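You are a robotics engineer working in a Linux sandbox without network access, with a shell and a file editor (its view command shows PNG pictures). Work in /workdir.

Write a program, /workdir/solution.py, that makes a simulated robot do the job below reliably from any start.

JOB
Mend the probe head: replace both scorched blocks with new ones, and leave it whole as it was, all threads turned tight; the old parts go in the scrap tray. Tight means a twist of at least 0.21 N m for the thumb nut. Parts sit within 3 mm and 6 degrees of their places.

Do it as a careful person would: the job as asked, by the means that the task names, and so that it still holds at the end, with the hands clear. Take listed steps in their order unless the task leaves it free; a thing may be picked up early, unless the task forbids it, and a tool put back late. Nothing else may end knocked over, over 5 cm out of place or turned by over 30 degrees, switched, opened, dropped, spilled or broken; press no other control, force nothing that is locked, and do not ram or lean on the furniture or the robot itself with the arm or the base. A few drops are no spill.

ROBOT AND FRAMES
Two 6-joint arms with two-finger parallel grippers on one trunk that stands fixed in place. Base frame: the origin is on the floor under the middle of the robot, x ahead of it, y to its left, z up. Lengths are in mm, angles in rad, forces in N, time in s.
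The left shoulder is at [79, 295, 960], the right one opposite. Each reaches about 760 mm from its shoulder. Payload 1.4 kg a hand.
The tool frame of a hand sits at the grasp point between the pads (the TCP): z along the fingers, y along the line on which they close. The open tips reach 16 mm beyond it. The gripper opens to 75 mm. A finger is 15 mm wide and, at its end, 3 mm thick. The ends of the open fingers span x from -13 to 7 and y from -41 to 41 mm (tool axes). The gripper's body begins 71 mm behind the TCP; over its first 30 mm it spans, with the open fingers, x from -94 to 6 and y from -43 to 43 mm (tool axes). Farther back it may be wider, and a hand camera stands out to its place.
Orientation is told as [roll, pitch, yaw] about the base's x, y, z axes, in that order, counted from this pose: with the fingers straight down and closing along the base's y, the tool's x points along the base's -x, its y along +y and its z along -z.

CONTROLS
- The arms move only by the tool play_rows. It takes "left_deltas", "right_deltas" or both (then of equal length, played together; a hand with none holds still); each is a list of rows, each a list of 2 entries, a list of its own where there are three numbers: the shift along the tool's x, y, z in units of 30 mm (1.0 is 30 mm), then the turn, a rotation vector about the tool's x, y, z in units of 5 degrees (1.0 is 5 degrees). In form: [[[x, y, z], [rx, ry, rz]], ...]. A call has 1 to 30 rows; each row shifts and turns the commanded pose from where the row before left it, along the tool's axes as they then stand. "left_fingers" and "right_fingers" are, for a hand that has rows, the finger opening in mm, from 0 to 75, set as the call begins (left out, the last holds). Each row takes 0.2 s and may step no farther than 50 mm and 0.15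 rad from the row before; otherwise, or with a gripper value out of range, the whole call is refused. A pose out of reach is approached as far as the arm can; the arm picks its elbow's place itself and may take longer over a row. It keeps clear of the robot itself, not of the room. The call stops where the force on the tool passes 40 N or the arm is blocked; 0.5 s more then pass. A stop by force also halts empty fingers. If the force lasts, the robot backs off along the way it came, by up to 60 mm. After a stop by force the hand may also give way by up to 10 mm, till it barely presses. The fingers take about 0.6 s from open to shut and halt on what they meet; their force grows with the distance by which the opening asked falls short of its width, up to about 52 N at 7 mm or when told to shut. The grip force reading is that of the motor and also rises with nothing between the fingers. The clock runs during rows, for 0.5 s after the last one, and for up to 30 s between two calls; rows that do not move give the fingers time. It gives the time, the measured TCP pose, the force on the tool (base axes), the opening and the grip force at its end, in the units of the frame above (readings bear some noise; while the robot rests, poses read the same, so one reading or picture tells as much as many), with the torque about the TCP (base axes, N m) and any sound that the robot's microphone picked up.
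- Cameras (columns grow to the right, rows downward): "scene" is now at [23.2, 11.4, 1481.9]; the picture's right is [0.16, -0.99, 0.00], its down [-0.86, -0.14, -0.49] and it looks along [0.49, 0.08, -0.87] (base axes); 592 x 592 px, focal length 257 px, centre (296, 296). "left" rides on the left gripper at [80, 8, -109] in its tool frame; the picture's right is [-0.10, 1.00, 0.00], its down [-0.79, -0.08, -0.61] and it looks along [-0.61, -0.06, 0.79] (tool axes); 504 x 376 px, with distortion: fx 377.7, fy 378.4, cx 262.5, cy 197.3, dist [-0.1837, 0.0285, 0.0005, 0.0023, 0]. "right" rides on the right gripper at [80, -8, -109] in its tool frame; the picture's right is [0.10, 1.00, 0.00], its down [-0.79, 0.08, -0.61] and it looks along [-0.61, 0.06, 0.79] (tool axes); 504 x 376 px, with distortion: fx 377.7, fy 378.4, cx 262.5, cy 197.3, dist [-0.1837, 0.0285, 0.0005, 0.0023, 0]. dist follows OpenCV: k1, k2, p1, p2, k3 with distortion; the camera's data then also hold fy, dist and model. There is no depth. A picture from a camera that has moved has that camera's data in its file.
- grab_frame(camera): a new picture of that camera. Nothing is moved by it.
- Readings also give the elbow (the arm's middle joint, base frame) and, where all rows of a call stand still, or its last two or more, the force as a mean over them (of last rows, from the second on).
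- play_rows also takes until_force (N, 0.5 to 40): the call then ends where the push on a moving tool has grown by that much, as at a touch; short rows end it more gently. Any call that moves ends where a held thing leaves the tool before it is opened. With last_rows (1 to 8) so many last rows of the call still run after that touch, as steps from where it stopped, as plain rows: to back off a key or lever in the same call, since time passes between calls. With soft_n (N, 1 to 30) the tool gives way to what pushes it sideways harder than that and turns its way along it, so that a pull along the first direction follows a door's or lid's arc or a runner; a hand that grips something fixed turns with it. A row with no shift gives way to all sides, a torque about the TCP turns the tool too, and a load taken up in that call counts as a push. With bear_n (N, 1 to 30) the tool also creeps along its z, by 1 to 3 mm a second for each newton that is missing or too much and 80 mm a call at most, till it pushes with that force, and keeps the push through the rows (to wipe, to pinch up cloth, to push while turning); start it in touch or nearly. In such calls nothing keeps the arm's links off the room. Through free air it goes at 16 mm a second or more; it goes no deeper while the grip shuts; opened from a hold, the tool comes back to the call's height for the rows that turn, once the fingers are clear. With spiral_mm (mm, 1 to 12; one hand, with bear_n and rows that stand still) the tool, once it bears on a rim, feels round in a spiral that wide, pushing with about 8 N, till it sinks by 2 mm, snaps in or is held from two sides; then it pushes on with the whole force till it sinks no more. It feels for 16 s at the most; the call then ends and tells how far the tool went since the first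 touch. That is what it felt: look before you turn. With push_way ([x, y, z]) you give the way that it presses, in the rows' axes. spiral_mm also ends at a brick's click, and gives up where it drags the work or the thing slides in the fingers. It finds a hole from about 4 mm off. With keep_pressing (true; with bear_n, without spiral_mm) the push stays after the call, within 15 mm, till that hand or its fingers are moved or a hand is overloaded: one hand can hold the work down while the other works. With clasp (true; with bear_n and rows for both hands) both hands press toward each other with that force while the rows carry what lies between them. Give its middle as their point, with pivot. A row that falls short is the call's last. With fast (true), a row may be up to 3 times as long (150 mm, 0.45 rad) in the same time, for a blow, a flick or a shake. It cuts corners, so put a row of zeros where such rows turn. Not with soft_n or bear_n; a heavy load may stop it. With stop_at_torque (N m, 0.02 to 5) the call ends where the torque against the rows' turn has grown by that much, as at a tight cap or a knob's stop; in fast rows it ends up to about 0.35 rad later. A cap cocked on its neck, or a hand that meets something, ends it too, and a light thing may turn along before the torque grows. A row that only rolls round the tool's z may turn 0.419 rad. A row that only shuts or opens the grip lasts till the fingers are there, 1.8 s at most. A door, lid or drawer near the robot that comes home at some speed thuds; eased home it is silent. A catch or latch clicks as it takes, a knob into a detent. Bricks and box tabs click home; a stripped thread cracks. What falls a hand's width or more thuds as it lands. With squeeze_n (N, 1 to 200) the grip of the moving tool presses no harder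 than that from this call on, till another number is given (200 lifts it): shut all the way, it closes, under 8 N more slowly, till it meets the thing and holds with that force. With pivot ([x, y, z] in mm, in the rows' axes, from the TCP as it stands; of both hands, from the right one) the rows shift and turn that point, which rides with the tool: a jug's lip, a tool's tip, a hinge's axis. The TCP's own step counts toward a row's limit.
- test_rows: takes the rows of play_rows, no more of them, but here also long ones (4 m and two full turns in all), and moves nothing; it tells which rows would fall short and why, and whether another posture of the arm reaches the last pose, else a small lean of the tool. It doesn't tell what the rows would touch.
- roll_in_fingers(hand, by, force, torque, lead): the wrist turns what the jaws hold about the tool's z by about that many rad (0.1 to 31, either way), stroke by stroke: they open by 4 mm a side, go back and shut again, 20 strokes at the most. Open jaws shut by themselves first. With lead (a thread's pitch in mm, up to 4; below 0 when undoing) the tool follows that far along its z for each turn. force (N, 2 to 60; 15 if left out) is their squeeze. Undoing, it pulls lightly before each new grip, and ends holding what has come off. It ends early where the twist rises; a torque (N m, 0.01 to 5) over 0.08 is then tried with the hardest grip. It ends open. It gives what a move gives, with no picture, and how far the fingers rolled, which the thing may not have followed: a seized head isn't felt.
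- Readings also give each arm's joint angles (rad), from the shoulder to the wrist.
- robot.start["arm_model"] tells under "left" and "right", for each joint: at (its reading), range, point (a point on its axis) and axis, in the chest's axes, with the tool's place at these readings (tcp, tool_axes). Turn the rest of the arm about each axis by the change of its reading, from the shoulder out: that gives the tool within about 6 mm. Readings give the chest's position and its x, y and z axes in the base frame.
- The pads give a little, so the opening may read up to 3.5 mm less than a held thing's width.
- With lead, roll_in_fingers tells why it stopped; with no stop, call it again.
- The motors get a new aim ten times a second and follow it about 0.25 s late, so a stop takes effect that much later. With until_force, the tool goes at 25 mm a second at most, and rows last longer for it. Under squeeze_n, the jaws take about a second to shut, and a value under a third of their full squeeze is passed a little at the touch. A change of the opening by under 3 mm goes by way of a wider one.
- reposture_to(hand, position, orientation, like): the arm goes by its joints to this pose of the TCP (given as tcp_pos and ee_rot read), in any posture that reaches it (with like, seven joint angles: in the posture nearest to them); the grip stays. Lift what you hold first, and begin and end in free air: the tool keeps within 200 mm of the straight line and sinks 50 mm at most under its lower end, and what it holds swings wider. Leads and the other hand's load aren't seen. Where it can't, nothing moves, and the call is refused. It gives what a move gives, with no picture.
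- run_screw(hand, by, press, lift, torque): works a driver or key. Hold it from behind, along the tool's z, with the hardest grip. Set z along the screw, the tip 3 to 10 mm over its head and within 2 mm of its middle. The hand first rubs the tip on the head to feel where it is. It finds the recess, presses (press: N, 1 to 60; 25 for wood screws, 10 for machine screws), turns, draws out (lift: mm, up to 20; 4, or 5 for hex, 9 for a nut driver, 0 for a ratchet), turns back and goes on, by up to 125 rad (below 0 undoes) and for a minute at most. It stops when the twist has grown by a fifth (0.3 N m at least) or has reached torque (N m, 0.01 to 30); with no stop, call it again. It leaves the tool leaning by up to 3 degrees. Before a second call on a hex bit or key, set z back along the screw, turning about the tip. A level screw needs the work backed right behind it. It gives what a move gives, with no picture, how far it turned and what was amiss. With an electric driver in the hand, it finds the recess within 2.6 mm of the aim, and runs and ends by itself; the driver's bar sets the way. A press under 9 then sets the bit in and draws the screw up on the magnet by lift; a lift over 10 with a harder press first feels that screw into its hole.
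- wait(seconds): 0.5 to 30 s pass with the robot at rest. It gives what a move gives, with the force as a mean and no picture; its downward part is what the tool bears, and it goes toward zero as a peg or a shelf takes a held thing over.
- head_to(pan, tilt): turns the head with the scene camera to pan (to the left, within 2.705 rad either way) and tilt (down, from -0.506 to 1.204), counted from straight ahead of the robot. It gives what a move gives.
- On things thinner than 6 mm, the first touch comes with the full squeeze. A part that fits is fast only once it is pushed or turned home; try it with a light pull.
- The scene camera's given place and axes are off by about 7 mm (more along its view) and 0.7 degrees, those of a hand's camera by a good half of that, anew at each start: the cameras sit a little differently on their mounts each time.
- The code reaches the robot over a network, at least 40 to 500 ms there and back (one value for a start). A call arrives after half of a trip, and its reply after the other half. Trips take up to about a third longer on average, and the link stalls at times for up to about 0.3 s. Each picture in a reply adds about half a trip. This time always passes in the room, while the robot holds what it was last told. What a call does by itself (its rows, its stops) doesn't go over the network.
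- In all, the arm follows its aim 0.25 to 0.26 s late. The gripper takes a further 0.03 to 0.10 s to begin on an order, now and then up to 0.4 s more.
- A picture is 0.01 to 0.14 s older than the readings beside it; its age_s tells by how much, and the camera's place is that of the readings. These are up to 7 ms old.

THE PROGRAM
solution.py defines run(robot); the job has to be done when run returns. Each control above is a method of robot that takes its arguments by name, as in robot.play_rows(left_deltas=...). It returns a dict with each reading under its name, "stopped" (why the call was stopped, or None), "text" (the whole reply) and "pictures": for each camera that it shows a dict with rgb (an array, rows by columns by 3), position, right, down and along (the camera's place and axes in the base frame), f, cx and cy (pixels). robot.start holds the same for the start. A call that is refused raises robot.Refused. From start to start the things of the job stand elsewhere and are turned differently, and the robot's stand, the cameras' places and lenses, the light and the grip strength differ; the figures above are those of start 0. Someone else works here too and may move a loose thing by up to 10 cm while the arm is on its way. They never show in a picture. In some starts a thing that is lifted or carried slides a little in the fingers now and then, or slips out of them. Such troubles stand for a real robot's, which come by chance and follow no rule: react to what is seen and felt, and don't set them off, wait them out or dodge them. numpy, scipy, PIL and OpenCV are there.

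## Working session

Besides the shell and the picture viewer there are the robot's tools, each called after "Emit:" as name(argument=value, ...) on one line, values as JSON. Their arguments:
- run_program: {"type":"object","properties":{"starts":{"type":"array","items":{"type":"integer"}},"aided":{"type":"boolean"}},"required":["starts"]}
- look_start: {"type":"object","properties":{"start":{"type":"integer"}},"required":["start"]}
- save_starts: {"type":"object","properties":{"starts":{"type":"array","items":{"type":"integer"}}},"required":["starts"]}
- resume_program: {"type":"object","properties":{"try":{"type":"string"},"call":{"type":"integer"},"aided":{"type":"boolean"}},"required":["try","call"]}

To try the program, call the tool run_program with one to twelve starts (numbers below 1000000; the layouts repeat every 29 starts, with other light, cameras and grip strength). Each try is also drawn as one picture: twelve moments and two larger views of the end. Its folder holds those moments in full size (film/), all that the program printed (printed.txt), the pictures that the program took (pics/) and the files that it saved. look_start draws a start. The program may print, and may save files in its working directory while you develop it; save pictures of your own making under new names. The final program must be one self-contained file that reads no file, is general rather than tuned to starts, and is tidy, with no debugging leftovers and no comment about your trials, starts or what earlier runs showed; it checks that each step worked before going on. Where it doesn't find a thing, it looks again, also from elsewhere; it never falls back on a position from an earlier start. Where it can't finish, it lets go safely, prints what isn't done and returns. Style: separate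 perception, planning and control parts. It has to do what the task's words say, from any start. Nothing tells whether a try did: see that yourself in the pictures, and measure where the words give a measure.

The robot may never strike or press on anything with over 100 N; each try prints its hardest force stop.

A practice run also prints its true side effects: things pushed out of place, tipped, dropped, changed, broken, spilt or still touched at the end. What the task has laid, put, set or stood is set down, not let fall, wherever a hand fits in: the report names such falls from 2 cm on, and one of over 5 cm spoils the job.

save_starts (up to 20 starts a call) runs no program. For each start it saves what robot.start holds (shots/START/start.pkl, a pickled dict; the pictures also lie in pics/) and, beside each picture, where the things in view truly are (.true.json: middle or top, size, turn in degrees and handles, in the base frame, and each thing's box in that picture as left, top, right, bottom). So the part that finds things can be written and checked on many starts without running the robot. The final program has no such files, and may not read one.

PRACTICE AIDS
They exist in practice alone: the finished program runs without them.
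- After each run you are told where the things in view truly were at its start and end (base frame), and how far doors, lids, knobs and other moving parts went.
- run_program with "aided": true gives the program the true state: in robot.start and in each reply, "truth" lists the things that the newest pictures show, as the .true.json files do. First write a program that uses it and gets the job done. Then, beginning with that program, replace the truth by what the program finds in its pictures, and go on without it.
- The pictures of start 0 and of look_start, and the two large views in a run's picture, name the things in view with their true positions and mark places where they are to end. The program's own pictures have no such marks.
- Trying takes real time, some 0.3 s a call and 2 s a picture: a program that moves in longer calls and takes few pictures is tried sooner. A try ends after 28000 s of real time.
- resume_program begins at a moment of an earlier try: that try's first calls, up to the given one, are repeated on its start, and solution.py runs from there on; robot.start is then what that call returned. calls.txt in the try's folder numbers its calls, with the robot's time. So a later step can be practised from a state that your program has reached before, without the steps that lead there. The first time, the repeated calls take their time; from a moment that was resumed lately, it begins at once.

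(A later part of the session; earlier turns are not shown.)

```bash
cd /workdir; cat src/a_geometry.py src/b_vision.py src/c_models.py
```

```text
import itertools
import math
from collections import Counter
from functools import partial

import cv2
import numpy as np
from scipy.spatial.transform import Rotation

# =============================================================================
# Geometry. Lengths are in mm, poses are 4 x 4 matrices.
# =============================================================================

UP = np.array([0.0, 0.0, 1.0])
FINGERS_DOWN = np.diag([-1.0, 1.0, -1.0])
DEG = math.pi / 180


def pose(position=(0, 0, 0), axes=None):
    matrix = np.eye(4)
    matrix[:3, 3] = position
    if axes is not None:
        matrix[:3, :3] = axes
    return matrix


def poses(positions, axes):
    """An array of poses from arrays of positions and of axes."""
    positions, axes = np.asarray(positions, float), np.asarray(axes, float)
    matrices = np.tile(np.eye(4), np.broadcast_shapes(positions.shape[:-1], axes.shape[:-2]) + (1, 1))
    matrices[..., :3, 3], matrices[..., :3, :3] = positions, axes
    return matrices


def rotate(axes, vectors):
    return (axes @ np.asarray(vectors, float)[..., None])[..., 0]


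def spins(axis, angles):
    """Turn matrices about one axis, for an array of angles."""
    cross = np.cross(np.eye(3), axis)
    angles = np.asarray(angles)[..., None, None]
    return np.eye(3) + np.sin(angles) * cross + (1 - np.cos(angles)) * (cross @ cross)


def planar(positions, yaws):
    return poses(positions, spins(UP, yaws))


def inverse(matrices):
    axes = np.swapaxes(matrices[..., :3, :3], -1, -2)
    return poses(-rotate(axes, matrices[..., :3, 3]), axes)


def apply(matrix, points):
    return np.asarray(points, float) @ matrix[:3, :3].T + matrix[:3, 3]


def turn(vector):
    return Rotation.from_rotvec(np.array(vector, float)).as_matrix()


def turn_vector(axes):
    return Rotation.from_matrix(axes[:3, :3]).as_rotvec()


def upright(position, yaw=0.0):
    return pose(position, turn(UP * yaw))


def yaw_of(matrix):
    return math.atan2(matrix[1, 0], matrix[0, 0])


def lean_of(matrix):
    return math.acos(min(1.0, max(-1.0, matrix[2, 2])))


def wrap(angle, period=2 * math.pi):
    return (angle + period / 2) % period - period / 2


def shifted(matrices, shift):
    return poses(matrices[..., :3, 3] + shift, matrices[..., :3, :3])


def unit(vectors):
    return vectors / np.maximum(np.linalg.norm(vectors, axis=-1, keepdims=True), 1e-9)


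def corrected(tools, errors):
    """Poses moved by errors (shift, turn about the pose's own origin) given in the base's axes."""
    tools = np.array(tools)
    tools[..., :3, 3] += errors[..., :3]
    spin = Rotation.from_rotvec(errors[..., 3:].reshape(-1, 3)).as_matrix().reshape(tools[..., :3, :3].shape)
    tools[..., :3, :3] = spin @ tools[..., :3, :3]
    return tools


def difference(target, start):
    """The error (shift, turn) that takes one pose to another."""
    return np.r_[target[:3, 3] - start[:3, 3], turn_vector(target[:3, :3] @ start[:3, :3].T)]


def twist_pose(twist):
    """The small motion given by a shift and a turn about the origin."""
    spin = turn(twist[3:])
    return pose(turn(twist[3:] / 2) @ twist[:3], spin)


def freedom(frame, shifts, turns):
    """Twists (6 x n) along and about the axes of a frame, one standard deviation each."""
    shifts, turns = np.broadcast_to(shifts, 3), np.broadcast_to(turns, 3)
    columns = []
    for axis, shift, angle in zip(frame[:3, :3].T, shifts, turns):
        if shift:
            columns.append(np.r_[axis, 0, 0, 0] * shift)
        if angle:
            columns.append(np.r_[np.cross(frame[:3, 3], axis), axis] * angle)
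    return np.array(columns).T
# =============================================================================
# Perception, part 1: pictures, and fitting the edges of a known shape to them
# =============================================================================

# Colours as (log red/green, log blue/green), with the cast taken out: the middle and the spread.
COLOURS = {
    "orange": ((0.52, -1.05), (0.22, 0.50)),
    "brass": ((0.28, -1.20), (0.22, 0.55)),
    "beige": ((0.04, -0.27), (0.11, 0.15)),
    "grey": ((0.00, 0.00), (0.13, 0.14)),
    "brown": ((0.17, -0.27), (0.14, 0.24)),
    "blue": ((-0.70, 0.48), (0.42, 0.135)),
    "bench": ((-0.37, 0.19), (0.21, 0.11)),
    "green": ((-0.95, -0.60), (0.45, 0.27)),
    "red": ((1.30, -0.08), (0.50, 0.35)),
    "dark": ((0.02, -0.03), (0.22, 0.20)),
}


class Picture:
    """One camera picture with its lens and its colour maps."""

    def __init__(self, data, balance=((0.0, 0.0), 70.0)):
        self.rgb = np.asarray(data["rgb"], np.float32)
        self.height, self.width = self.rgb.shape[:2]
        self.focal = np.array([data["f"], data.get("fy", data["f"])], float)
        self.centre = np.array([data["cx"], data["cy"]], float)
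        self.dist = np.array(data.get("dist", np.zeros(5)), float)
        axes = np.column_stack([data["right"], data["down"], data["along"]])
        self.given_pose = pose(data["position"], Rotation.from_matrix(axes).as_matrix())
        self.smooth = cv2.GaussianBlur(self.rgb, (0, 0), 0.7)
        logs = np.log(self.smooth + 4.0)
        self.chroma = np.dstack([logs[..., 0] - logs[..., 1], logs[..., 2] - logs[..., 1]])
        self.balance = self.bench_balance() or balance
        self.chroma -= np.float32(self.balance[0])
        self.hidden = np.zeros((self.height, self.width), bool)
        self.maps = {}

    def bench_balance(self):
        """The picture's colour cast and the brightness of the bench; None if it shows too little of that."""
        colours, middle = self.chroma[::3, ::3].reshape(-1, 2), COLOURS["bench"][0]
        for window in (0.24, 0.18, 0.12):
            near = np.linalg.norm(colours - middle, axis=1) < window
            if near.mean() < 0.06:
                return None
            middle = np.median(colours[near], axis=0)
        return middle - COLOURS["bench"][0], float(np.median(self.smooth[::3, ::3].mean(axis=2).ravel()[near]))

    def colour(self, name):
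        """How well each pixel matches a colour, from 0 to 1."""
        if name not in self.maps:
            middle, spread = COLOURS[name]
            far = (((self.chroma - np.float32(middle)) / np.float32(spread)) ** 2).sum(axis=2)
            if name in ("dark", "brown"):
                far = far + (self.smooth.mean(axis=2) / (65 if name == "dark" else 1.15 * self.balance[1])) ** 4
            self.maps[name] = 1 / (1 + (far / 2) ** 2)
        return self.maps[name]

    def project(self, points):
        """Pixels of points given in the camera's frame."""
        flat = points[..., :2] / np.maximum(points[..., 2:], 1.0)
        flat = flat * np.minimum(1, 1.3 / np.maximum(np.linalg.norm(flat, axis=-1, keepdims=True), 1e-9)) \
            if self.dist.any() else flat
        x, y = flat[..., 0], flat[..., 1]
        k1, k2, p1, p2, k3 = self.dist
        r2 = x * x + y * y
        radial = 1 + r2 * (k1 + r2 * (k2 + r2 * k3))
        bent = np.stack([x * radial + 2 * p1 * x * y + p2 * (r2 + 2 * x * x),
                         y * radial + 2 * p2 * x * y + p1 * (r2 + 2 * y * y)], axis=-1)
        return bent * self.focal + self.centre

    def rays(self, pixels):
        """Directions in the camera's frame that the pixels look along."""
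        matrix = np.array([[self.focal[0], 0, self.centre[0]], [0, self.focal[1], self.centre[1]], [0, 0, 1]])
        flat = cv2.undistortPointsIter(np.asarray(pixels, float).reshape(-1, 1, 2), matrix, self.dist, None, None,
                                       (cv2.TERM_CRITERIA_COUNT, 15, 0)).reshape(-1, 2)
        return np.column_stack([flat, np.ones(len(flat))])

    def shows(self, pixels, border=3):
        """Which pixels lie in the picture and clear of the fingers."""
        x, y = np.rint(pixels[..., 0]).astype(int), np.rint(pixels[..., 1]).astype(int)
        inside = (x >= border) & (y >= border) & (x < self.width - border) & (y < self.height - border)
        return inside & ~self.hidden[np.clip(y, 0, self.height - 1), np.clip(x, 0, self.width - 1)]

    def motion(self, points, twists):
        """Pixel shifts (n x 2 x k) of the points under each of the twists."""
        moves = twists[:3].T[None] + np.cross(twists[3:].T[None], points[:, None])
        return (self.project(points[:, None] + 0.01 * moves) - self.project(points)[:, None]).transpose(0, 2, 1) * 100


def sample(image, pixels):
    pixels = np.asarray(pixels, np.float32)
    grid = pixels.reshape(len(pixels), -1, 2)
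    values = cv2.remap(image, grid[..., 0], grid[..., 1], cv2.INTER_LINEAR, borderMode=cv2.BORDER_REPLICATE)
    return values.reshape(pixels.shape[:-1] + image.shape[2:])


class Shape:
    """Points on the edges of a rigid thing, and the convex solids that it is made of.

    Each point has the edge's direction, the normals of the two faces that meet there, the ways into
    those faces, and the thing's colour.
    """

    FIELDS = ("points", "along", "normals", "inward", "colours", "alone")

    def __init__(self):
        self.points, self.along = np.zeros((0, 3)), np.zeros((0, 3))
        self.normals, self.inward = np.zeros((0, 2, 3)), np.zeros((0, 2, 3))
        self.colours, self.alone = np.zeros(0, object), np.zeros(0, bool)
        self.solids = []

    def edge(self, start, end, normals, inward, colour, alone, step):
        start, end = np.array(start, float), np.array(end, float)
        count = max(1, round(np.linalg.norm(end - start) / step))
        part = Shape()
        part.points = start + np.outer((np.arange(count) + 0.5) / count, end - start)
        part.along = np.tile(unit(end - start), (count, 1))
        part.normals, part.inward = np.tile(normals, (count, 1, 1)), np.tile(inward, (count, 1, 1))
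        part.colours, part.alone = np.full(count, colour, object), np.full(count, alone)
        return self.add(part)

    def prism(self, outline, low, high, colour, edges="top bottom sides", hole=False, alone=True, step=3.0,
              corner=0.0):
        """An upright prism over a counter-clockwise outline. Alone: its surroundings have another colour."""
        outline = np.column_stack([outline, np.zeros(len(outline))])
        ways = unit(np.roll(outline, -1, axis=0) - outline)
        outward = np.cross(ways, UP) * (-1 if hole else 1)
        for i, (a, b) in enumerate(zip(outline, np.roll(outline, -1, axis=0))):
            a_in, b_in, out = a + ways[i] * corner, b - ways[i] * corner, outward[i]
            second = np.zeros(3) if hole else out
            if "top" in edges:
                self.edge(a_in + UP * high, b_in + UP * high, [UP, second], [-out, -UP], colour, alone, step)
            if "bottom" in edges:
                self.edge(a_in + UP * low, b_in + UP * low, [-UP, second], [-out, UP], colour, alone, step)
            if "sides" in edges:
                self.edge(a + UP * (low + 1), a + UP * (high - 1), [outward[i - 1], out], [-ways[i - 1], ways[i]],
                          colour, alone, step)
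        if not hole:
            normals = np.vstack([outward, UP, -UP])
            self.solids.append((normals, np.r_[(outward * outline).sum(axis=1), high, -low]))
        return self

    def box(self, length, width, low, high, x=0.0, y=0.0):
        """A solid with no edges to look for."""
        return self.prism(rectangle(length, width, x, y), low, high, None, "")

    def add(self, other, place=None, only_hiding=False):
        place = np.eye(4) if place is None else place
        axes = place[:3, :3].T
        if not only_hiding:
            moved = (apply(place, other.points), other.along @ axes, other.normals @ axes, other.inward @ axes,
                     other.colours, other.alone)
            for field, values in zip(self.FIELDS, moved):
                setattr(self, field, np.concatenate([getattr(self, field), values]))
        self.solids += [(n @ axes, d + n @ axes @ place[:3, 3]) for n, d in other.solids]
        return self

    def hides(self, eye, points, skin=0.4):
        """Which points a solid hides from the eye."""
        hidden = np.zeros(len(points), bool)
        for normals, offsets in self.solids:
            room = offsets - skin - normals @ eye
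            rate = (points - eye) @ normals.T
            with np.errstate(divide="ignore", invalid="ignore"):
                cross = room / rate
            enter = np.where(rate < 0, cross, 0).max(axis=1)
            leave = np.where(rate >= 0, cross, 1).min(axis=1)
            hidden |= np.maximum(enter, 0) < np.minimum(leave, 1)
        return hidden


def rectangle(length, width, x=0.0, y=0.0):
    return np.array([[-1, -1], [1, -1], [1, 1], [-1, 1]]) * [length / 2, width / 2] + [x, y]


def circle(radius, x=0.0, y=0.0, sides=20):
    angles = np.arange(sides) * 2 * math.pi / sides
    return np.column_stack([np.cos(angles), np.sin(angles)]) * radius + [x, y]


def ring(length, width, height=0.0, step=10.0):
    """Points round a rectangle."""
    corners = rectangle(length, width)
    sides = [np.linspace(a, b, max(2, round(np.linalg.norm(b - a) / step)), endpoint=False)
             for a, b in zip(corners, np.roll(corners, -1, axis=0))]
    return np.column_stack([np.vstack(sides), np.full(sum(map(len, sides)), height)])


class Outline:
    """The edge points of a shape that a picture should show, for one pose in the camera's frame."""

    def __init__(self, picture, shape, place, border=3):
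        eye = inverse(place)[:3, 3]
        facing = np.einsum("nfk,nk->nf", shape.normals, unit(eye - shape.points))
        front = facing > 0.12
        points = apply(place, shape.points)
        pixels = picture.project(points)
        keep = front.any(axis=1) & (points[:, 2] > 25) & (picture.shows(pixels, border) if border else True)
        index = np.flatnonzero(keep)
        index = index[~shape.hides(eye, shape.points[index])]
        self.index, self.points, self.pixels = index, points[index], pixels[index]
        self.crease = front[index].all(axis=1)
        self.colours, self.alone = shape.colours[index], shape.alone[index] & ~self.crease
        self.along = unit(picture.project(apply(place, shape.points[index] + shape.along[index])) - self.pixels)
        across = self.along[:, ::-1] * [1, -1]
        inward = shape.inward[index, facing[index].argmax(axis=1)]
        inner = picture.project(apply(place, shape.points[index] + inward)) - self.pixels
        self.across = across * np.where((across * inner).sum(axis=1) > 0, -1, 1)[:, None]

    def __len__(self):
        return len(self.index)

    def edges_near(self, picture, reach, count=3):
        """Offsets along each outward normal of the likeliest picture edges, and their strengths."""
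        steps = np.arange(-reach - 3, reach + 4, dtype=np.float32)
        lines = self.pixels[:, None] + steps[None, :, None] * self.across[:, None]
        profile = sum(sample(picture.smooth, lines + side * self.along[:, None]) for side in (-1.2, 0, 1.2)) / 3
        match = np.zeros(lines.shape[:2], np.float32)
        for name in set(self.colours):
            chosen = self.colours == name
            match[chosen] = sample(picture.colour(name), lines[chosen])
        slope = np.linalg.norm(profile[:, 2:] - profile[:, :-2], axis=2)
        contrast = slope[:, 2:-2] / (profile[:, 3:-3].mean(axis=2) + 25)
        inner, outer = np.maximum(match[:, :-6], match[:, 1:-5]), match[:, 6:]
        fits = inner * np.where(self.crease[:, None], outer, np.where(self.alone[:, None], 1 - 0.8 * outer, 1))
        before, here, after = slope[:, 1:-3], slope[:, 2:-2], slope[:, 3:-1]
        peak = (here >= before) & (here > after) & picture.shows(lines[:, 3:-3], 2)
        strength = peak * fits * contrast ** 2 / (contrast ** 2 + 0.12 ** 2)
        offsets = steps[3:-3] + 0.5 * (before - after) / np.minimum(before - 2 * here + after, -1e-6)
        best = np.argsort(-strength, axis=1)[:, :count]
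        strength = np.take_along_axis(strength, best, 1)
        return np.where(strength > 0, np.take_along_axis(offsets, best, 1), 0), strength


class Fit:
    """A shape's pose in the camera's frame, with the measures of how far it can be trusted."""

    def __init__(self, place, support, count, information):
        self.place, self.support, self.count, self.information = place, support, count, information
        self.rise = 0.0


def search_shape(picture, shape, place, twists, rounds=4, tries=1200):
    """Finds a shape roughly, by drawing poses and keeping those whose outline sits on its colours."""
    random = np.random.default_rng(0)
    spread = np.eye(twists.shape[1])
    total = np.zeros(twists.shape[1])
    start = place
    for _ in range(rounds):
        outline = Outline(picture, shape, place, border=0)
        chosen = np.flatnonzero(outline.alone & (np.abs(outline.pixels - picture.centre) < picture.width * 0.6).all(1))
        if len(chosen) < 8:
            break
        chosen = random.permutation(chosen)[:220]
        motion = picture.motion(outline.points[chosen], twists)
        draws = random.normal(size=(tries, len(total))) @ spread.T
        draws[0] = 0
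        moves = np.einsum("nak,tk->nta", motion, draws)
        gap = float(np.clip(0.22 * np.sqrt((moves ** 2).mean()), 1.5, 6))
        pixels = outline.pixels[chosen, None] + moves
        step = gap * outline.across[chosen, None]
        score = np.zeros(pixels.shape[:2])
        for name in set(outline.colours[chosen]):
            rows = outline.colours[chosen] == name
            blurred = cv2.GaussianBlur(picture.colour(name), (0, 0), gap * 0.6)
            score[rows] = sample(blurred, pixels[rows] - step[rows]) - sample(blurred, pixels[rows] + step[rows])
        score = np.where(picture.shows(pixels), score, 0.1).mean(axis=0) - 0.003 * ((draws + total) ** 2).sum(axis=1)
        elite = draws[np.argsort(-score)[:tries // 40]]
        middle = elite[:tries // 150].mean(axis=0)
        total = total + middle
        spread = np.linalg.cholesky(1.3 * np.cov(elite.T).reshape(len(total), -1) + 0.03 * spread @ spread.T)
        place = twist_pose(twists @ total) @ start
    return place


def fit_shape(picture, shape, guess, twists, start=None, reaches=(12, 6, 4)):
    """Draws a shape's edges onto those of the picture. The twists tell how far the guess may be off."""
    size = twists.shape[1]
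    values = np.zeros(size)
    if start is not None:
        change = start @ inverse(guess)
        spin = turn_vector(change)
        values = np.linalg.lstsq(twists, np.r_[turn(-spin / 2) @ change[:3, 3], spin], rcond=None)[0]
    result = Fit(guess, 0.0, 0, np.eye(size))
    for reach in reaches:
        outline = Outline(picture, shape, twist_pose(twists @ values) @ guess)
        if len(outline) < 6:
            return Fit(guess, 0.0, 0, np.eye(size))
        offsets, strength = outline.edges_near(picture, reach)
        slopes = np.einsum("na,nak->nk", outline.across, picture.motion(outline.points, twists))
        change = np.zeros(size)
        for window in np.geomspace(reach / 2, max(0.8, reach / 6), 6):
            misses = offsets - (slopes @ change)[:, None]
            weights = strength * np.exp(-0.5 * (misses / window) ** 2)
            weights /= weights.sum(axis=1, keepdims=True) + 0.12
            trust = 1 / (1.5 + 0.5 * window ** 2)
            information = trust * (slopes.T * weights.sum(axis=1)) @ slopes + np.eye(size)
            change = np.linalg.solve(information, trust * slopes.T @ (weights * offsets).sum(axis=1) - values)
        values = values + change
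        found = weights.sum(axis=1)
        result = Fit(twist_pose(twists @ values) @ guess, float(found.mean()), float(found.sum()), information)
    return result
# =============================================================================
# Perception, part 2: the shapes of the parts and of the fingers
# The head's frame: x along the row of sockets, y away from its label, z up from the bench.
# Each loose part has its origin in the middle of its underside.
# =============================================================================

BENCH_Z = 720.0
BASE_SIZE, BASE_TOP = (236.0, 100.0), 15.0
PLATE_SIZE, PLATE_SEAT = (224.0, 52.0, 8.0), 33.0
NUT_RADIUS, NUT_HUB, NUT_HEIGHT, NUT_SEAT = 14.66, 5.5, 17.0, 41.0
STUD_X, STUD_TOP = (-94.0, 94.0), 53.0
PITCH, THREAD_TOP = 1.25, 49.3
SOCKET_X = (-57.0, -19.0, 19.0, 57.0)
BLOCK_BODY, BLOCK_FOOT, BLOCK_PINS = (29.6, 23.6, 15.2), (22.0, 14.0, 7.0), (21.0, 9.0)
BLOCK_HEIGHT, BLOCK_SEAT = 38.0, 8.0
TRAY_SIZES, TRAY_FLOOR, TRAY_WALL = {"red": (110.0, 150.0, 30.0), "green": (100.0, 150.0, 16.0)}, 4.0, 5.0
LEAFLET_WIDTH, LEAFLET_FRONT, LEAFLET_TOP, LEAFLET_BACK = 420.0, (-96.0, 0.0), (38.0, 265.0), (96.0, 0.0)
FULL_OPENING = 75.0
PAD = np.array([-1.0, 0.0, 10.5])

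# The outlines of the right hand's fingers as its camera sees them, when shut; the left hand is their mirror image.
FINGER_OUTLINES = (
    (-1, [[-43.6, -1.4, -26.0], [-8.8, 0.3, 14.2], [3.9, -0.1, 18.4], [5.6, -2.5, 17.7], [5.5, -7.6, -10.3],
          [5.5, -22.3, -45.8], [4.1, -24.4, -49.6], [3.5, -24.8, -63.8]],
     [[5.0, -26.0, -100.0], [5.0, 38.0, -100.0], [5.0, 38.0, -59.0], [5.0, -1.0, -59.0]]),
    (1, [[-49.5, 2.2, -32.4], [-7.1, -0.1, 15.2], [5.5, 0.3, 17.5], [4.9, 3.6, 17.8], [6.0, 7.4, -10.2],
         [6.2, 24.9, -52.5], [4.8, 26.3, -57.4]],
     [[-60.0, 27.0, -70.0], [-70.0, 1.0, -60.0]]),
)


def base_shape():
    shape = Shape().prism(rectangle(*BASE_SIZE), 6, BASE_TOP, "beige", "top", corner=4)
    shape.prism(rectangle(236, 115, 0, -7.5), 0, 5.7, "grey", "top", corner=2, step=4)
    return shape.prism(rectangle(280, 24), 0, 3, "grey", "top", corner=1)


def plate_shape():
    shape = Shape().prism(rectangle(*PLATE_SIZE[:2]), 0, PLATE_SIZE[2], "orange", "top bottom", corner=4)
    for x in SOCKET_X:
        shape.prism(rectangle(25.6, 13.6, x), 0, PLATE_SIZE[2], "orange", "top", hole=True, corner=2)
    return shape


def stud_shape():
    shape = Shape().prism(circle(4.0, sides=8), PLATE_SEAT, STUD_TOP, None, "")
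    return shape.prism(circle(9.5, sides=8), BASE_TOP, PLATE_SEAT, None, "")


def socket_shape():
    return Shape().prism(rectangle(22.8, 14.8), BLOCK_SEAT, BASE_TOP, "beige", "top", hole=True, alone=False, corner=1)


def nut_shape():
    shape = Shape().prism(circle(NUT_RADIUS, sides=24), NUT_HUB, NUT_HEIGHT, "brass", "top bottom", alone=False)
    shape.prism(circle(9.0, sides=16), 0, NUT_HUB, "brass", "bottom", alone=False)
    return shape.prism(circle(4.3, sides=12), 0, NUT_HEIGHT, "brass", "top bottom", hole=True, alone=False)


def block_shape(colour):
    low, high = BLOCK_FOOT[2], BLOCK_FOOT[2] + BLOCK_BODY[2]
    shape = Shape().prism(rectangle(*BLOCK_BODY[:2]), low, high, colour, corner=1.5, step=2)
    return shape.box(*BLOCK_FOOT[:2], 0, low).box(*BLOCK_PINS, high, BLOCK_HEIGHT)


def tray_shape(colour):
    length, width, height = TRAY_SIZES[colour]
    shape = Shape().prism(rectangle(length, width), 0, height, colour, "top bottom", corner=8, step=5)
    shape.solids = []
    for way in (-1, 1):
        shape.box(length, TRAY_WALL, 0, height, y=way * (width - TRAY_WALL) / 2)
        shape.box(TRAY_WALL, width, 0, height, x=way * (length - TRAY_WALL) / 2)
    return shape.box(length, width, 0, TRAY_FLOOR)


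def leaflet_shape():
    """The standing leaflet: the edges of its face, and a solid round the face and its prop."""
    low, high, back = (np.r_[0, corner] for corner in (LEAFLET_FRONT, LEAFLET_TOP, LEAFLET_BACK))
    half, rise = np.array([LEAFLET_WIDTH / 2, 0, 0]), unit(high - low)
    face, rear = np.cross([1, 0, 0], rise), np.cross([1, 0, 0], unit(back - high))
    shape = Shape()
    corners = [low - half, low + half, high + half, high - half]
    for start, end in zip(corners, corners[1:] + corners[:1]):
        shape.edge(start, end, [face, np.zeros(3)], [np.cross(face, unit(end - start)), UP], "grey", False, 12)
    normals = np.array([face, rear, UP, [1, 0, 0], [-1, 0, 0], [0, -1, 0]])
    shape.solids = [(normals, np.array([face @ low + 0.2, rear @ back, high[2], half[0], half[0], -low[1]]))]
    return shape


class Form:
    """A kind of loose part: its shape and colour, and the box of its body by which it is gripped.

    Its ends are the rectangles (length, width, height) of what stands out below and above the body, and its falls
    the turns (degrees) after which it lies still too. Over its seat, it is clear of everything at the height hover,
    and begins to enter at the height rim.
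    """

    def __init__(self, shape, colour, size, bottom, ends, falls, tip_heights, grip_axes, rim):
        self.shape, self.colour, self.size = shape, colour, np.array(size)
        self.middle, self.round = UP * (bottom + size[2] / 2), size[0] == size[1]
        self.tip_heights, self.grip_axes, self.rim = tip_heights, grip_axes, rim
        self.corners = np.vstack([ring(*size[:2], bottom + up, 16) for up in (0, size[2])]
                                 + [ring(*end, 12) for end in ends])
        self.rests = [self.resting(turn(np.array(fall) * DEG)) for fall in ((0, 0, 0), *falls)]
        self.hover = max(rim + 12, self.corners[:, 2].max() + 2)

    def resting(self, axes):
        """The pose with these axes that rests on the level z = 0, with the body's middle over the origin."""
        return pose(-(axes @ self.middle) * [1, 1, 0] - UP * (self.corners @ axes[2]).min(), axes)

    def alike(self, one, other):
        """Whether two poses have the body in about the same place, with its top the same way."""
        return (np.linalg.norm(apply(one, self.middle) - apply(other, self.middle)) < 7
                and one[:3, 2] @ other[:3, 2] > math.cos(20 * DEG))


BASE, STUD, SOCKET, LEAFLET = base_shape(), stud_shape(), socket_shape(), leaflet_shape()
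TRAYS = {colour: tray_shape(colour) for colour in TRAY_SIZES}
FORMS = {
    "nut": Form(nut_shape(), "brass", (28.5, 28.5, NUT_HEIGHT - NUT_HUB), NUT_HUB, ends=[(18, 18, 0)],
                falls=[(0, 45, 0), (0, 90, 0), (0, 180, 0)], tip_heights=(0.0, 3.5, 8.0), grip_axes=(1,),
                rim=STUD_TOP - THREAD_TOP),
    "plate": Form(plate_shape(), "orange", PLATE_SIZE, 0, ends=[], falls=[], tip_heights=(1.3, 3.0), grip_axes=(1,),
                  rim=STUD_TOP - PLATE_SEAT),
    **{kind: Form(block_shape(colour), colour, BLOCK_BODY, BLOCK_FOOT[2],
                  ends=[(*BLOCK_FOOT[:2], 0), (*BLOCK_PINS, BLOCK_HEIGHT)],
                  falls=[(55, 0, 0), (0, 61, 0), (90, 0, 0), (0, 90, 0)], tip_heights=(4.0, 7.0), grip_axes=(1, 0),
                  rim=BASE_TOP - BLOCK_SEAT) for kind, colour in (("old", "brown"), ("new", "blue"))},
}


def finger_polygons(side, opening):
    """For each finger, in the tool's frame: the corners of its clear outline and those of its root."""
    mirror = [1, 1 if side == "right" else -1, 1]
    return [[(np.array(corners) + [0, way * opening / 2, 0]) * mirror for corners in parts]
            for way, *parts in FINGER_OUTLINES]


def finger_shape(side, opening):
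    shape = Shape()
    for corners, _ in finger_polygons(side, opening):
        middle = corners.mean(axis=0)
        for start, end in zip(corners, corners[1:]):
            shape.edge(start, end, [[0.6, 0, -0.8], [0, 0, 0]], [unit(middle - (start + end) / 2), UP], "dark", True,
                       2.5)
    return shape


def hide_fingers(picture, side, opening, tool_in_camera):
    mask = np.zeros((picture.height, picture.width), np.uint8)
    for corners, root in finger_polygons(side, opening):
        ring = np.vstack([corners, root, corners[:1]])
        dense = np.concatenate([np.linspace(a, b, 6) for a, b in zip(ring, ring[1:])])
        cv2.fillPoly(mask, [np.rint(picture.project(apply(tool_in_camera, dense))).astype(np.int32)], 1)
    rail = picture.project(apply(tool_in_camera, [[0, 0, -70]]))[0, 1]
    mask[int(rail):] = 1
    picture.hidden = cv2.dilate(mask, np.ones((5, 5), np.uint8)) > 0


def find_tool(picture, side, opening, guess):
    """The tool's pose in the frame of its own camera, from the fingers' outlines."""
    shape = finger_shape(side, opening)
    twists = freedom(np.eye(4), (2.5, 2.5, 5), 0.3 * DEG)
    best = None
    for depth in (0, -8, 8, -15, 15):
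        rough = search_shape(picture, shape, shifted(guess, UP * depth), twists)
        fit = fit_shape(picture, shape, guess, twists, rough)
        best = fit if best is None or fit.support > best.support else best
        if best.support > 0.72:
            break
    return best
```

```bash
cd /workdir; cat src/d_finding.py src/e_kinematics.py
```

```text
# =============================================================================
# Perception, part 3: finding things in a picture whose camera pose is known
# =============================================================================

FLOORS = (0.0, TRAY_FLOOR, PLATE_SIZE[2], BASE_TOP, NUT_SEAT)
TIPPED = 25 * DEG


class View:
    """A picture and the poses of its camera and hand in the base frame. Fixed: the head in it gave those poses."""

    def __init__(self, picture, camera, tool=None, fixed=False):
        self.picture, self.camera, self.tool, self.fixed = picture, camera, tool, fixed

    def pixels(self, points):
        """Where points appear, and whether the picture shows them."""
        local = apply(inverse(self.camera), points)
        pixels = self.picture.project(local)
        return pixels, self.picture.shows(pixels) & (local[..., 2] > 25)

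    def on_level(self, pixels, height):
        """The points at this height above the bench that the pixels show."""
        rays = self.picture.rays(pixels) @ self.camera[:3, :3].T
        return self.camera[:3, 3] + rays * ((BENCH_Z + height - self.camera[2, 3]) / np.minimum(rays[:, 2:], -0.05))

    def match(self, colour, points):
        """How well the picture matches a colour at the points; not a number where it doesn't show them."""
        if not np.size(points):
            return np.full(1, np.nan)
        pixels, shown = self.pixels(np.reshape(points, (-1, 3)))
        values = np.concatenate([sample(self.picture.colour(colour), pixels[first:first + 30000])
                                 for first in range(0, len(pixels), 30000)])
        return np.where(shown, values, np.nan).reshape(np.shape(points)[:-1])

    def share(self, colour, points):
        """The share of the shown points that have the colour, and the share of the points that are shown."""
        values = self.match(colour, points)
        shown = np.isfinite(values)
        return (values[shown] > 0.4).sum() / max(1, shown.sum()), shown.mean()

    def patches(self, colour, heights):
        """The patches of a colour, each laid on the levels at these heights."""
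        match = self.picture.colour(colour)
        mask = (match > 0.5) & ~self.picture.hidden
        if colour == "brass":
            mask &= match > self.picture.colour("orange")
        contours = cv2.findContours(mask.astype(np.uint8), cv2.RETR_EXTERNAL, cv2.CHAIN_APPROX_NONE)[0]
        return [[Patch(self.on_level(contour[:, 0], height)) for height in heights]
                for contour in sorted(contours, key=cv2.contourArea, reverse=True)[:25] if len(contour) >= 8]

    def fit(self, shape, guess, shifts, turns, search=True):
        """Fits a shape near a guess; shifts and turns tell how far off that may be, in the base's axes."""
        to_camera = inverse(self.camera)
        twists = freedom(to_camera @ pose(guess[:3, 3]), shifts, turns)
        return self.fit_within(shape, guess, twists, search)

    def fit_within(self, shape, guess, twists, search=True):
        local = inverse(self.camera) @ guess
        best = fit_shape(self.picture, shape, local, twists)
        if search:
            rough = search_shape(self.picture, shape, local, twists)
            best = best_fit([best, fit_shape(self.picture, shape, local, twists, rough)])
        best.place = self.camera @ best.place
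        return best


class Patch:
    """The hull of a patch of colour, with the pose on the bench, the length and the width of its smallest rectangle."""

    def __init__(self, points):
        self.hull = cv2.convexHull(points[:, :2].astype(np.float32))[:, 0]
        middle, sides, angle = cv2.minAreaRect(self.hull)
        self.place = upright([*middle, BENCH_Z], angle * DEG + (0 if sides[0] > sides[1] else math.pi / 2))
        self.length, self.width = max(sides), min(sides)

    def covers(self, size):
        """Poses of a rectangle of this size that covers the patch and lies along one of its longest sides."""
        corners = cv2.approxPolyDP(self.hull, 5, True)[:, 0]
        yaws = []
        for side in sorted(np.roll(corners, -1, axis=0) - corners, key=np.linalg.norm, reverse=True)[:3]:
            yaw = math.atan2(side[1], side[0])
            if all(abs(wrap(yaw - other, math.pi / 2)) > 8 * DEG for other in yaws):
                yaws += [yaw, yaw + math.pi / 2]
        for yaw in yaws:
            frame = upright([0, 0, BENCH_Z], yaw)
            flat = self.hull @ frame[:2, :2]
            slack = (np.array(size) - np.ptp(flat, axis=0)) / 2
            if slack.min() > -12:
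                for ways in {(a * (slack[0] > 5), b * (slack[1] > 5)) for a in (-1, 1) for b in (-1, 1)}:
                    yield frame @ pose([*(flat.max(axis=0) + flat.min(axis=0)) / 2 + slack * ways, 0])


def on_bench(place):
    return upright([*place[:2, 3], BENCH_Z], yaw_of(place))


def best_fit(fits):
    return max(filter(None, fits), key=lambda fit: fit.support, default=None)


def find_head(view):
    """The head's pose from its guard plate, or None. Its label faces the robot."""
    shape = base_shape().add(plate_shape(), pose(UP * PLATE_SEAT))
    best, best_score = None, 0.3
    for patch, in view.patches("orange", [PLATE_SEAT + 6]):
        if not (170 < patch.length < 270 and 35 < patch.width < 85):
            continue
        guess = patch.place
        if guess[:3, 1] @ guess[:3, 3] < 0:
            guess = guess @ upright([0, 0, 0], math.pi)
        fit = view.fit(shape, guess, (5, 5, 0), (0, 0, 1.5 * DEG))
        score = min(fit.support + 0.2, view.share("bench", apply(fit.place, ring(300, 170)))[0])
        if score > best_score:
            best, best_score = fit.place, score
    return best


def fit_tray(view, colour, guess):
    """Fits a tray near a guess; None if it isn't there."""
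    length, width, height = TRAY_SIZES[colour]
    inside = np.vstack([ring(length - 16, width - 16, height / 2), ring(length - 50, width - 50, height / 2)])
    fit = view.fit(TRAYS[colour], guess, (5, 5, 1), (0, 0, 4 * DEG))
    fit.support = 0.7 * fit.support + 0.3 * view.share(colour, apply(fit.place, inside))[0]
    return fit if fit.support > 0.55 and fit.count > 20 else None


def find_tray(view, colour, near):
    """The best fit of a tray within reach of a point, or None. Part of the tray may be hidden."""
    *size, height = TRAY_SIZES[colour]
    fits = [fit_tray(view, colour, guess) for patch, in view.patches(colour, [height * 0.8])
            if patch.length > 70 and patch.width > 40 and np.linalg.norm(patch.place[:2, 3] - near[:2]) < 450
            for guess in patch.covers(size)]
    return best_fit(fits)


def find_leaflet(view, head):
    """The pose of the leaflet behind the head, or None: pale inside, with the bench along its lower edges."""
    shape = leaflet_shape()
    low = shape.points[:, 2] < 130
    points, inward = shape.points[low][::2], shape.inward[low, 0][::2]
    x, y, yaw = (grid.ravel() for grid in np.meshgrid(np.arange(-360, 361, 12), np.arange(130, 420, 9),
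                                                      np.arange(-40, 41, 3) * DEG))
    places = head @ planar(np.column_stack([x, y, 0 * x]), yaw)
    scores = np.zeros(len(places))
    for way in (1, -1):
        probes = rotate(places[:, None, :3, :3], points + way * 9 * inward) + places[:, None, :3, 3]
        scores -= way * np.nan_to_num(view.match("bench", probes), nan=0.5).mean(axis=1)
    fits = [view.fit(shape, places[index], (8, 8, 4), (0.7 * DEG, 0.7 * DEG, 2 * DEG), search=False)
            for index in np.argsort(-scores)[:12]]
    best = best_fit(fits)
    return on_bench(best.place) if best.support > 0.45 else None


class BenchMap:
    """Where the bench was seen to be bare."""

    CELL = 4.0

    def __init__(self):
        self.corner = np.array([100.0, -800.0])
        x, y = np.meshgrid(np.arange(200), np.arange(400), indexing="ij")
        self.cells = np.dstack([x * self.CELL + self.corner[0], y * self.CELL + self.corner[1], 0 * x + BENCH_Z])
        self.bare = np.zeros(x.shape, bool)
        self.distance = np.zeros(x.shape, np.float32)

    def add(self, view):
        self.bare |= np.nan_to_num(view.match("bench", self.cells)) > 0.3
        smooth = cv2.medianBlur(np.pad(self.bare, 1).astype(np.uint8), 3)
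        self.distance = cv2.distanceTransform(smooth, cv2.DIST_L2, 5)[1:-1, 1:-1] * self.CELL

    def room(self, points):
        """How far each point is from anything that isn't bare bench."""
        index = np.rint((np.asarray(points)[..., :2] - self.corner) / self.CELL).astype(int)
        index = np.clip(index, 0, np.array(self.bare.shape) - 1)
        return self.distance[index[..., 0], index[..., 1]]


def face_points(form, place):
    """Points at which a picture should show a part's own colour: round its top, or inside it if it has tipped."""
    if lean_of(place) > TIPPED:
        return apply(place, form.middle + np.array(list(itertools.product((-0.3, 0, 0.3), repeat=3))) * form.size)
    top = form.middle[2] + form.size[2] / 2
    if form.round:
        return apply(place, np.column_stack([circle(0.35 * form.size[0]), np.full(20, top)]))
    return apply(place, ring(form.size[0] - 5, form.size[1] - 5, top, 5))


def face_share(view, form, place, others):
    """The share of a part's face that has the form's colour, and the share of it that the picture shows."""
    points = face_points(form, place)
    open_points = points[~others.hides(view.camera[:3, 3], points)]
    coloured, shown = view.share(form.colour, open_points)
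    return coloured, shown * len(open_points) / len(points)


def fit_resting(view, form, guess, others, shift=4.0, yaw=6 * DEG, height=None):
    """Fits a part that rests near a guess, among other solids; None if it isn't there."""
    shape = Shape().add(form.shape).add(others, inverse(guess), only_hiding=True)
    fit = view.fit(shape, guess, (shift, shift, height or (1.2 if view.fixed else 3.0)),
                   (0.3 * DEG, 0.3 * DEG, 0 if form.round and abs(guess[2, 2]) > 0.9 else yaw))
    coloured, shown = face_share(view, form, fit.place, others)
    fit.rise = fit.place[2, 3] - guess[2, 3]
    fit.place = poses(fit.place[:3, 3] - UP * fit.rise, spins(UP, difference(fit.place, guess)[5]) @ guess[:3, :3])
    return fit if fit.support > 0.45 and fit.count > 10 and coloured > 0.5 and shown > 0.3 else None


def fit_tipped(view, form, spot, others):
    """The best fit of a part that has tipped over at a spot, or None. A block's pins tell its top from its foot."""
    fits = []
    for rest in form.rests[1:]:
        for yaw in np.arange(0, 360 if rest[2, 2] > -0.9 else 1, 30) * DEG:
            fit = fit_resting(view, form, upright(spot, yaw + math.atan2(spot[1], spot[0])) @ rest, others, yaw=10 * DEG)
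            if fit and not form.round:
                pins = ring(*BLOCK_PINS, BLOCK_HEIGHT - 7, 1.5)
                top, foot = (view.share("brass", apply(fit.place, each))[0] for each in (pins, 2 * form.middle - pins))
                fit.support += 0.3 * (top - foot)
            fits.append(fit)
    return best_fit(fits)


def fit_perched(view, form, guess, others):
    """Fits a flat part that may lie on top of other things, or None."""
    place = view.fit(form.shape, guess, (8, 8, 10), 5 * DEG).place
    flat = place[2, 3] < BENCH_Z + 5 and lean_of(place) < 2.5 * DEG
    return fit_resting(view, form, on_bench(place) if flat else place, others)


def find_resting(view, form, floor_at, others, tipped=False):
    """Every part of this form that the picture shows at rest. floor_at tells the height that a place has."""
    found, (length, width, _) = [], form.size
    for patches in view.patches(form.colour, np.array(FLOORS) + form.middle[2] + 3):
        fits = []
        for floor, patch in zip(FLOORS, patches):
            spot = patch.place[:3, 3] + UP * floor
            if not (0.6 * length < patch.length < 1.25 * length + 35 and 0.45 * width < patch.width < 1.25 * width + 25):
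                continue
            if length > 2 * width:
                fits.append(fit_perched(view, form, upright(spot, yaw_of(patch.place)), others))
            elif abs(floor_at(spot) - floor) < 2 and not others.hides(view.camera[:3, 3], spot[None] + form.middle)[0]:
                fits += [fit_resting(view, form, upright(spot, yaw_of(patch.place) + angle), others, yaw=10 * DEG)
                         for angle in np.arange(0, 1 if form.round else 180, 30) * DEG]
                fallen = fit_tipped(view, form, spot, others) if tipped else None
                if fallen:
                    fallen.support -= 0.04
                    fits.append(fallen)
        fit = best_fit(fits)
        if fit and all(np.linalg.norm(fit.place[:3, 3] - other.place[:3, 3]) > 15 for other in found):
            found.append(fit)
    return found


def fit_held(view, form, hold):
    """Fits a part between the fingers, where it can only slide and swing.

    Gives its pose in the tool's frame (None if it isn't seen), and whether it has clearly slid away from the hold.
    """
    pads = inverse(view.camera) @ view.tool @ pose(PAD)
    near, far = (view.fit_within(form.shape, view.tool @ hold,
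                                 freedom(pads, (shift, 0.5, shift), np.array([0.8, swing, 0.8]) * DEG))
                 for shift, swing in ((2.2, 1.0), (5.0, 10.0)))
    slide = np.linalg.norm(apply(far.place, form.middle) - apply(view.tool @ hold, form.middle))
    fit = far if far.support > near.support + 0.08 and slide < 12 else near
    seen = fit.support > 0.45 and fit.count > 8
    return inverse(view.tool) @ fit.place if seen else None, seen and fit is far


def seat_rise(view, form, seat, others):
    """How far above its seat a block or the plate sits, or None if it isn't there."""
    fit = fit_resting(view, form, seat, others, 1.0, 2 * DEG, 4.0)
    if fit is None:
        return None
    miss = difference(fit.place, seat)
    return fit.rise if np.linalg.norm(miss[:2]) < 2.5 and abs(miss[5]) < 5 * DEG and fit.rise > -3 else None


def nut_rise(view, seat, expected):
    """How far above its seat a nut is on its stud, or None if it isn't there."""
    form = FORMS["nut"]
    fit = view.fit(form.shape, shifted(seat, UP * expected), (0.5, 0.5, 3), 0.2 * DEG)
    there = fit.support > 0.4 and view.share("brass", face_points(form, fit.place))[0] > 0.5
    return max(0.0, fit.place[2, 3] - seat[2, 3]) if there else None


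def is_bare(view, points, others):
    """Whether the bench is bare at the points, as far as the view shows them."""
    bare, shown = view.share("bench", points[~others.hides(view.camera[:3, 3], points, -2)])
    return bare >= 0.7 or shown < 0.2


def kind_of_block(view, seat, others):
    """Whether a block in the head is a sound blue one or a scorched one; None if the view doesn't tell."""
    (blue, shown), (brown, _) = (face_share(view, FORMS[kind], seat, others) for kind in ("new", "old"))
    if shown > 0.5 and max(blue, brown) > 0.4 and min(blue, brown) < 0.25:
        return "new" if blue > brown else "old"
    return None
# =============================================================================
# Planning, part 1: the arms' kinematics, and how their readings differ from the truth
# =============================================================================


def angle_about(axis, start, end):
    flat = (start * end).sum(-1) - (start * axis).sum(-1) * (end * axis).sum(-1)
    return np.arctan2((np.cross(start, end) * axis).sum(-1), flat)


def hand_pose(position, yaw, tilt=0.0):
    """Fingers down and pointing along the yaw by the tilt; they close level, across the yaw."""
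    return poses(position, spins(UP, yaw) @ spins([0, -1, 0], tilt) @ FINGERS_DOWN)


class Linkage:
    """One arm's chain: a swivel, three parallel joints, and a wrist of two crossing ones."""

    def __init__(self, model, chest):
        self.used = [i for i, axis in enumerate(model["axis"]) if np.linalg.norm(axis) > 0.5]
        self.home = np.array(model["at"])[self.used]
        self.limits = np.array(model["range"])[self.used]
        self.points = apply(chest, np.array(model["point"])[self.used])
        self.axes = unit(np.array(model["axis"])[self.used] @ chest[:3, :3].T)
        self.tool = chest @ pose(model["tcp"], Rotation.from_matrix(np.transpose(model["tool_axes"])).as_matrix())
        self.wrist = self.points[5] + self.axes[5] * (self.axes[5] @ (self.points[4] - self.points[5]))
        self.shoulder = self.points[0]

    def chain(self, joints):
        """The tool's pose, and a point on each joint's axis with that axis, for rows of joint angles."""
        joints = np.asarray(joints)
        axes, shift = np.eye(3), np.zeros(3)
        points, ways = [], []
        for i in range(6):
            step = spins(self.axes[i], joints[..., i] - self.home[i])
            shift = shift + rotate(axes, self.points[i] - step @ self.points[i])
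            axes = axes @ step
            points.append(axes @ self.points[i] + shift)
            ways.append(axes @ self.axes[i])
        tool = np.tile(np.eye(4), joints.shape[:-1] + (1, 1))
        tool[..., :3, :3], tool[..., :3, 3] = axes @ self.tool[:3, :3], axes @ self.tool[:3, 3] + shift
        return tool, np.stack(points, -2), np.stack(ways, -2)

    def solve(self, tools):
        """Joint angles for rows of tool poses, and how far each lies inside the joints' ranges (rad)."""
        swivel, normal = self.axes[0], self.axes[1]
        change = tools[..., :3, :3] @ self.tool[:3, :3].T
        wrist = tools[..., :3, 3] + change @ (self.wrist - self.tool[:3, 3]) - self.shoulder
        first = angle_about(swivel, self.wrist - self.shoulder, wrist)
        change, wrist = spins(swivel, -first) @ change, rotate(spins(swivel, -first), wrist) + self.shoulder
        last_axis = change @ self.axes[5]
        sense = np.sign(np.cross(normal, self.axes[5]) @ self.axes[4])
        pitch = angle_about(normal, self.axes[4], sense * np.cross(normal, last_axis))
        change = spins(normal, -pitch) @ change
        fifth = angle_about(self.axes[4], self.axes[5], change @ self.axes[5])
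        sixth = angle_about(self.axes[5], self.axes[4], spins(self.axes[4], -fifth) @ change @ self.axes[4])
        span = wrist - spins(normal, pitch) @ (self.wrist - self.points[3]) - self.points[1]
        upper, fore = self.points[2] - self.points[1], self.points[3] - self.points[2]
        bend = ((span ** 2).sum(-1) - upper @ upper - fore @ fore) / (2 * np.linalg.norm(upper) * np.linalg.norm(fore))
        rest = angle_about(normal, upper, fore)
        third = np.sign(rest) * np.arccos(np.clip(bend, -1, 1)) - rest
        second = angle_about(normal, upper + spins(normal, third) @ fore, span)
        joints = self.home + np.stack([first, second, third, pitch - second - third, fifth, sixth], -1)
        middle = self.limits.mean(axis=1)
        joints = middle + wrap(joints - middle)
        room = np.minimum(joints - self.limits[:, 0], self.limits[:, 1] - joints)
        room[..., 2] = np.minimum(room[..., 2], 0.4 * np.arccos(np.clip(bend, -1, 1)) - np.maximum(bend - 1, 0) * 5)
        return joints, room.min(axis=-1)


class ArmModel:
    """An arm's linkage, and what pictures have taught about how the tool's true pose differs from its readings."""

    SCATTER = np.r_[[0.9] * 3, [0.2 * DEG] * 3]

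    def __init__(self, side, linkage):
        self.side, self.linkage = side, linkage
        size = self.features(linkage.home).shape[-1]
        self.information, self.evidence, self.weights = np.eye(size), np.zeros(size), np.zeros(size)
        self.local_error, self.local_place = np.zeros(6), linkage.tool

    def features(self, joints):
        """The error (shift, turn) at the tool for each cause: joint offsets, sag, the tool's and the arm's mount."""
        tool, points, ways = self.linkage.chain(joints)
        place, axes = tool[..., None, :3, 3], np.swapaxes(tool[..., :3, :3], -1, -2)
        joint = np.concatenate([np.cross(ways, place - points), ways], -1)
        world, none = np.broadcast_to(np.eye(3), axes.shape), np.zeros(axes.shape)
        causes = [joint * np.array([1, 1, 1.5, 2.5, 2.5, 3])[:, None] * DEG, joint * joint[..., 2:3] / 400 * DEG,
                  np.concatenate([axes, none], -1), np.concatenate([none, axes], -1) * 0.3 * DEG,
                  np.concatenate([world, none], -1) * 8,
                  np.concatenate([np.cross(world, place - [400, 0, 780]), world], -1) * DEG]
        return np.swapaxes(np.concatenate(causes, -2), -1, -2)

    def error(self, joints, read):
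        """The learnt error, with what the last picture showed beyond it while the hand stays near."""
        far = (np.linalg.norm(read[..., :3, 3] - self.local_place[:3, 3], axis=-1) / 120
               + np.linalg.norm(read[..., :3, :3] - self.local_place[:3, :3], axis=(-1, -2)))
        return self.features(joints) @ self.weights + np.exp(-far ** 2)[..., None] * self.local_error

    def doubt(self, joints):
        """A square root of the error's covariance."""
        features = self.features(joints)
        return np.linalg.cholesky(features @ np.linalg.solve(self.information, features.T) + np.diag(self.SCATTER ** 2))

    def learn(self, joints, read, error, information):
        features = self.features(joints)
        trust = np.linalg.solve(np.eye(6) + information @ np.diag(self.SCATTER ** 2), information)
        self.information += features.T @ trust @ features
        self.evidence += features.T @ trust @ error
        self.weights = np.linalg.solve(self.information, self.evidence)
        self.local_error, self.local_place = error - features @ self.weights, read

    def true_pose(self, joints):
        read = self.linkage.chain(joints)[0]
        return corrected(read, self.error(joints, read))

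    def aim(self, targets, rounds=3):
        """For true poses: the poses to command, their joint angles, and the room left in the joints."""
        read = np.array(targets)
        for _ in range(rounds):
            read = corrected(targets, -self.error(self.linkage.solve(read)[0], read))
        return (read, *self.linkage.solve(read))


def straight(start, end, step=20.0, angle=0.1):
    """Poses on the straight way to the end, without the start."""
    change = difference(end, start)
    count = max(1, math.ceil(max(np.linalg.norm(change[:3]) / step, np.linalg.norm(change[3:]) / angle)))
    return corrected(np.tile(start, (count, 1, 1)), np.outer(np.arange(1, count + 1) / count, change))


def paced(linkage, way, step, angle):
    """Rows along a way of poses: no quicker than the given steps or than suits the joints, and slowing at the end."""
    changes = np.array([difference(end, start) for start, end in zip(way, way[1:])])
    efforts = np.max([np.linalg.norm(changes[:, :3], axis=1) / step, np.linalg.norm(changes[:, 3:], axis=1) / angle,
                      np.abs(np.diff(linkage.solve(way)[0][:, :4], axis=0)).max(axis=1) / 0.11], axis=0) + 1e-6
    marks, speeds = np.r_[0, np.cumsum(efforts)], np.zeros(0)
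    while speeds.sum() < marks[-1]:
        rows = np.arange(1, len(speeds) + 2)
        speeds = np.minimum(1, np.minimum(0.6 * rows, 0.34 * rows[::-1]))
    reached = np.cumsum(speeds) / speeds.sum() * marks[-1]
    index = np.clip(np.searchsorted(marks, reached) - 1, 0, len(efforts) - 1)
    return corrected(way[index], changes[index] * ((reached - marks[index]) / efforts[index])[:, None])
```

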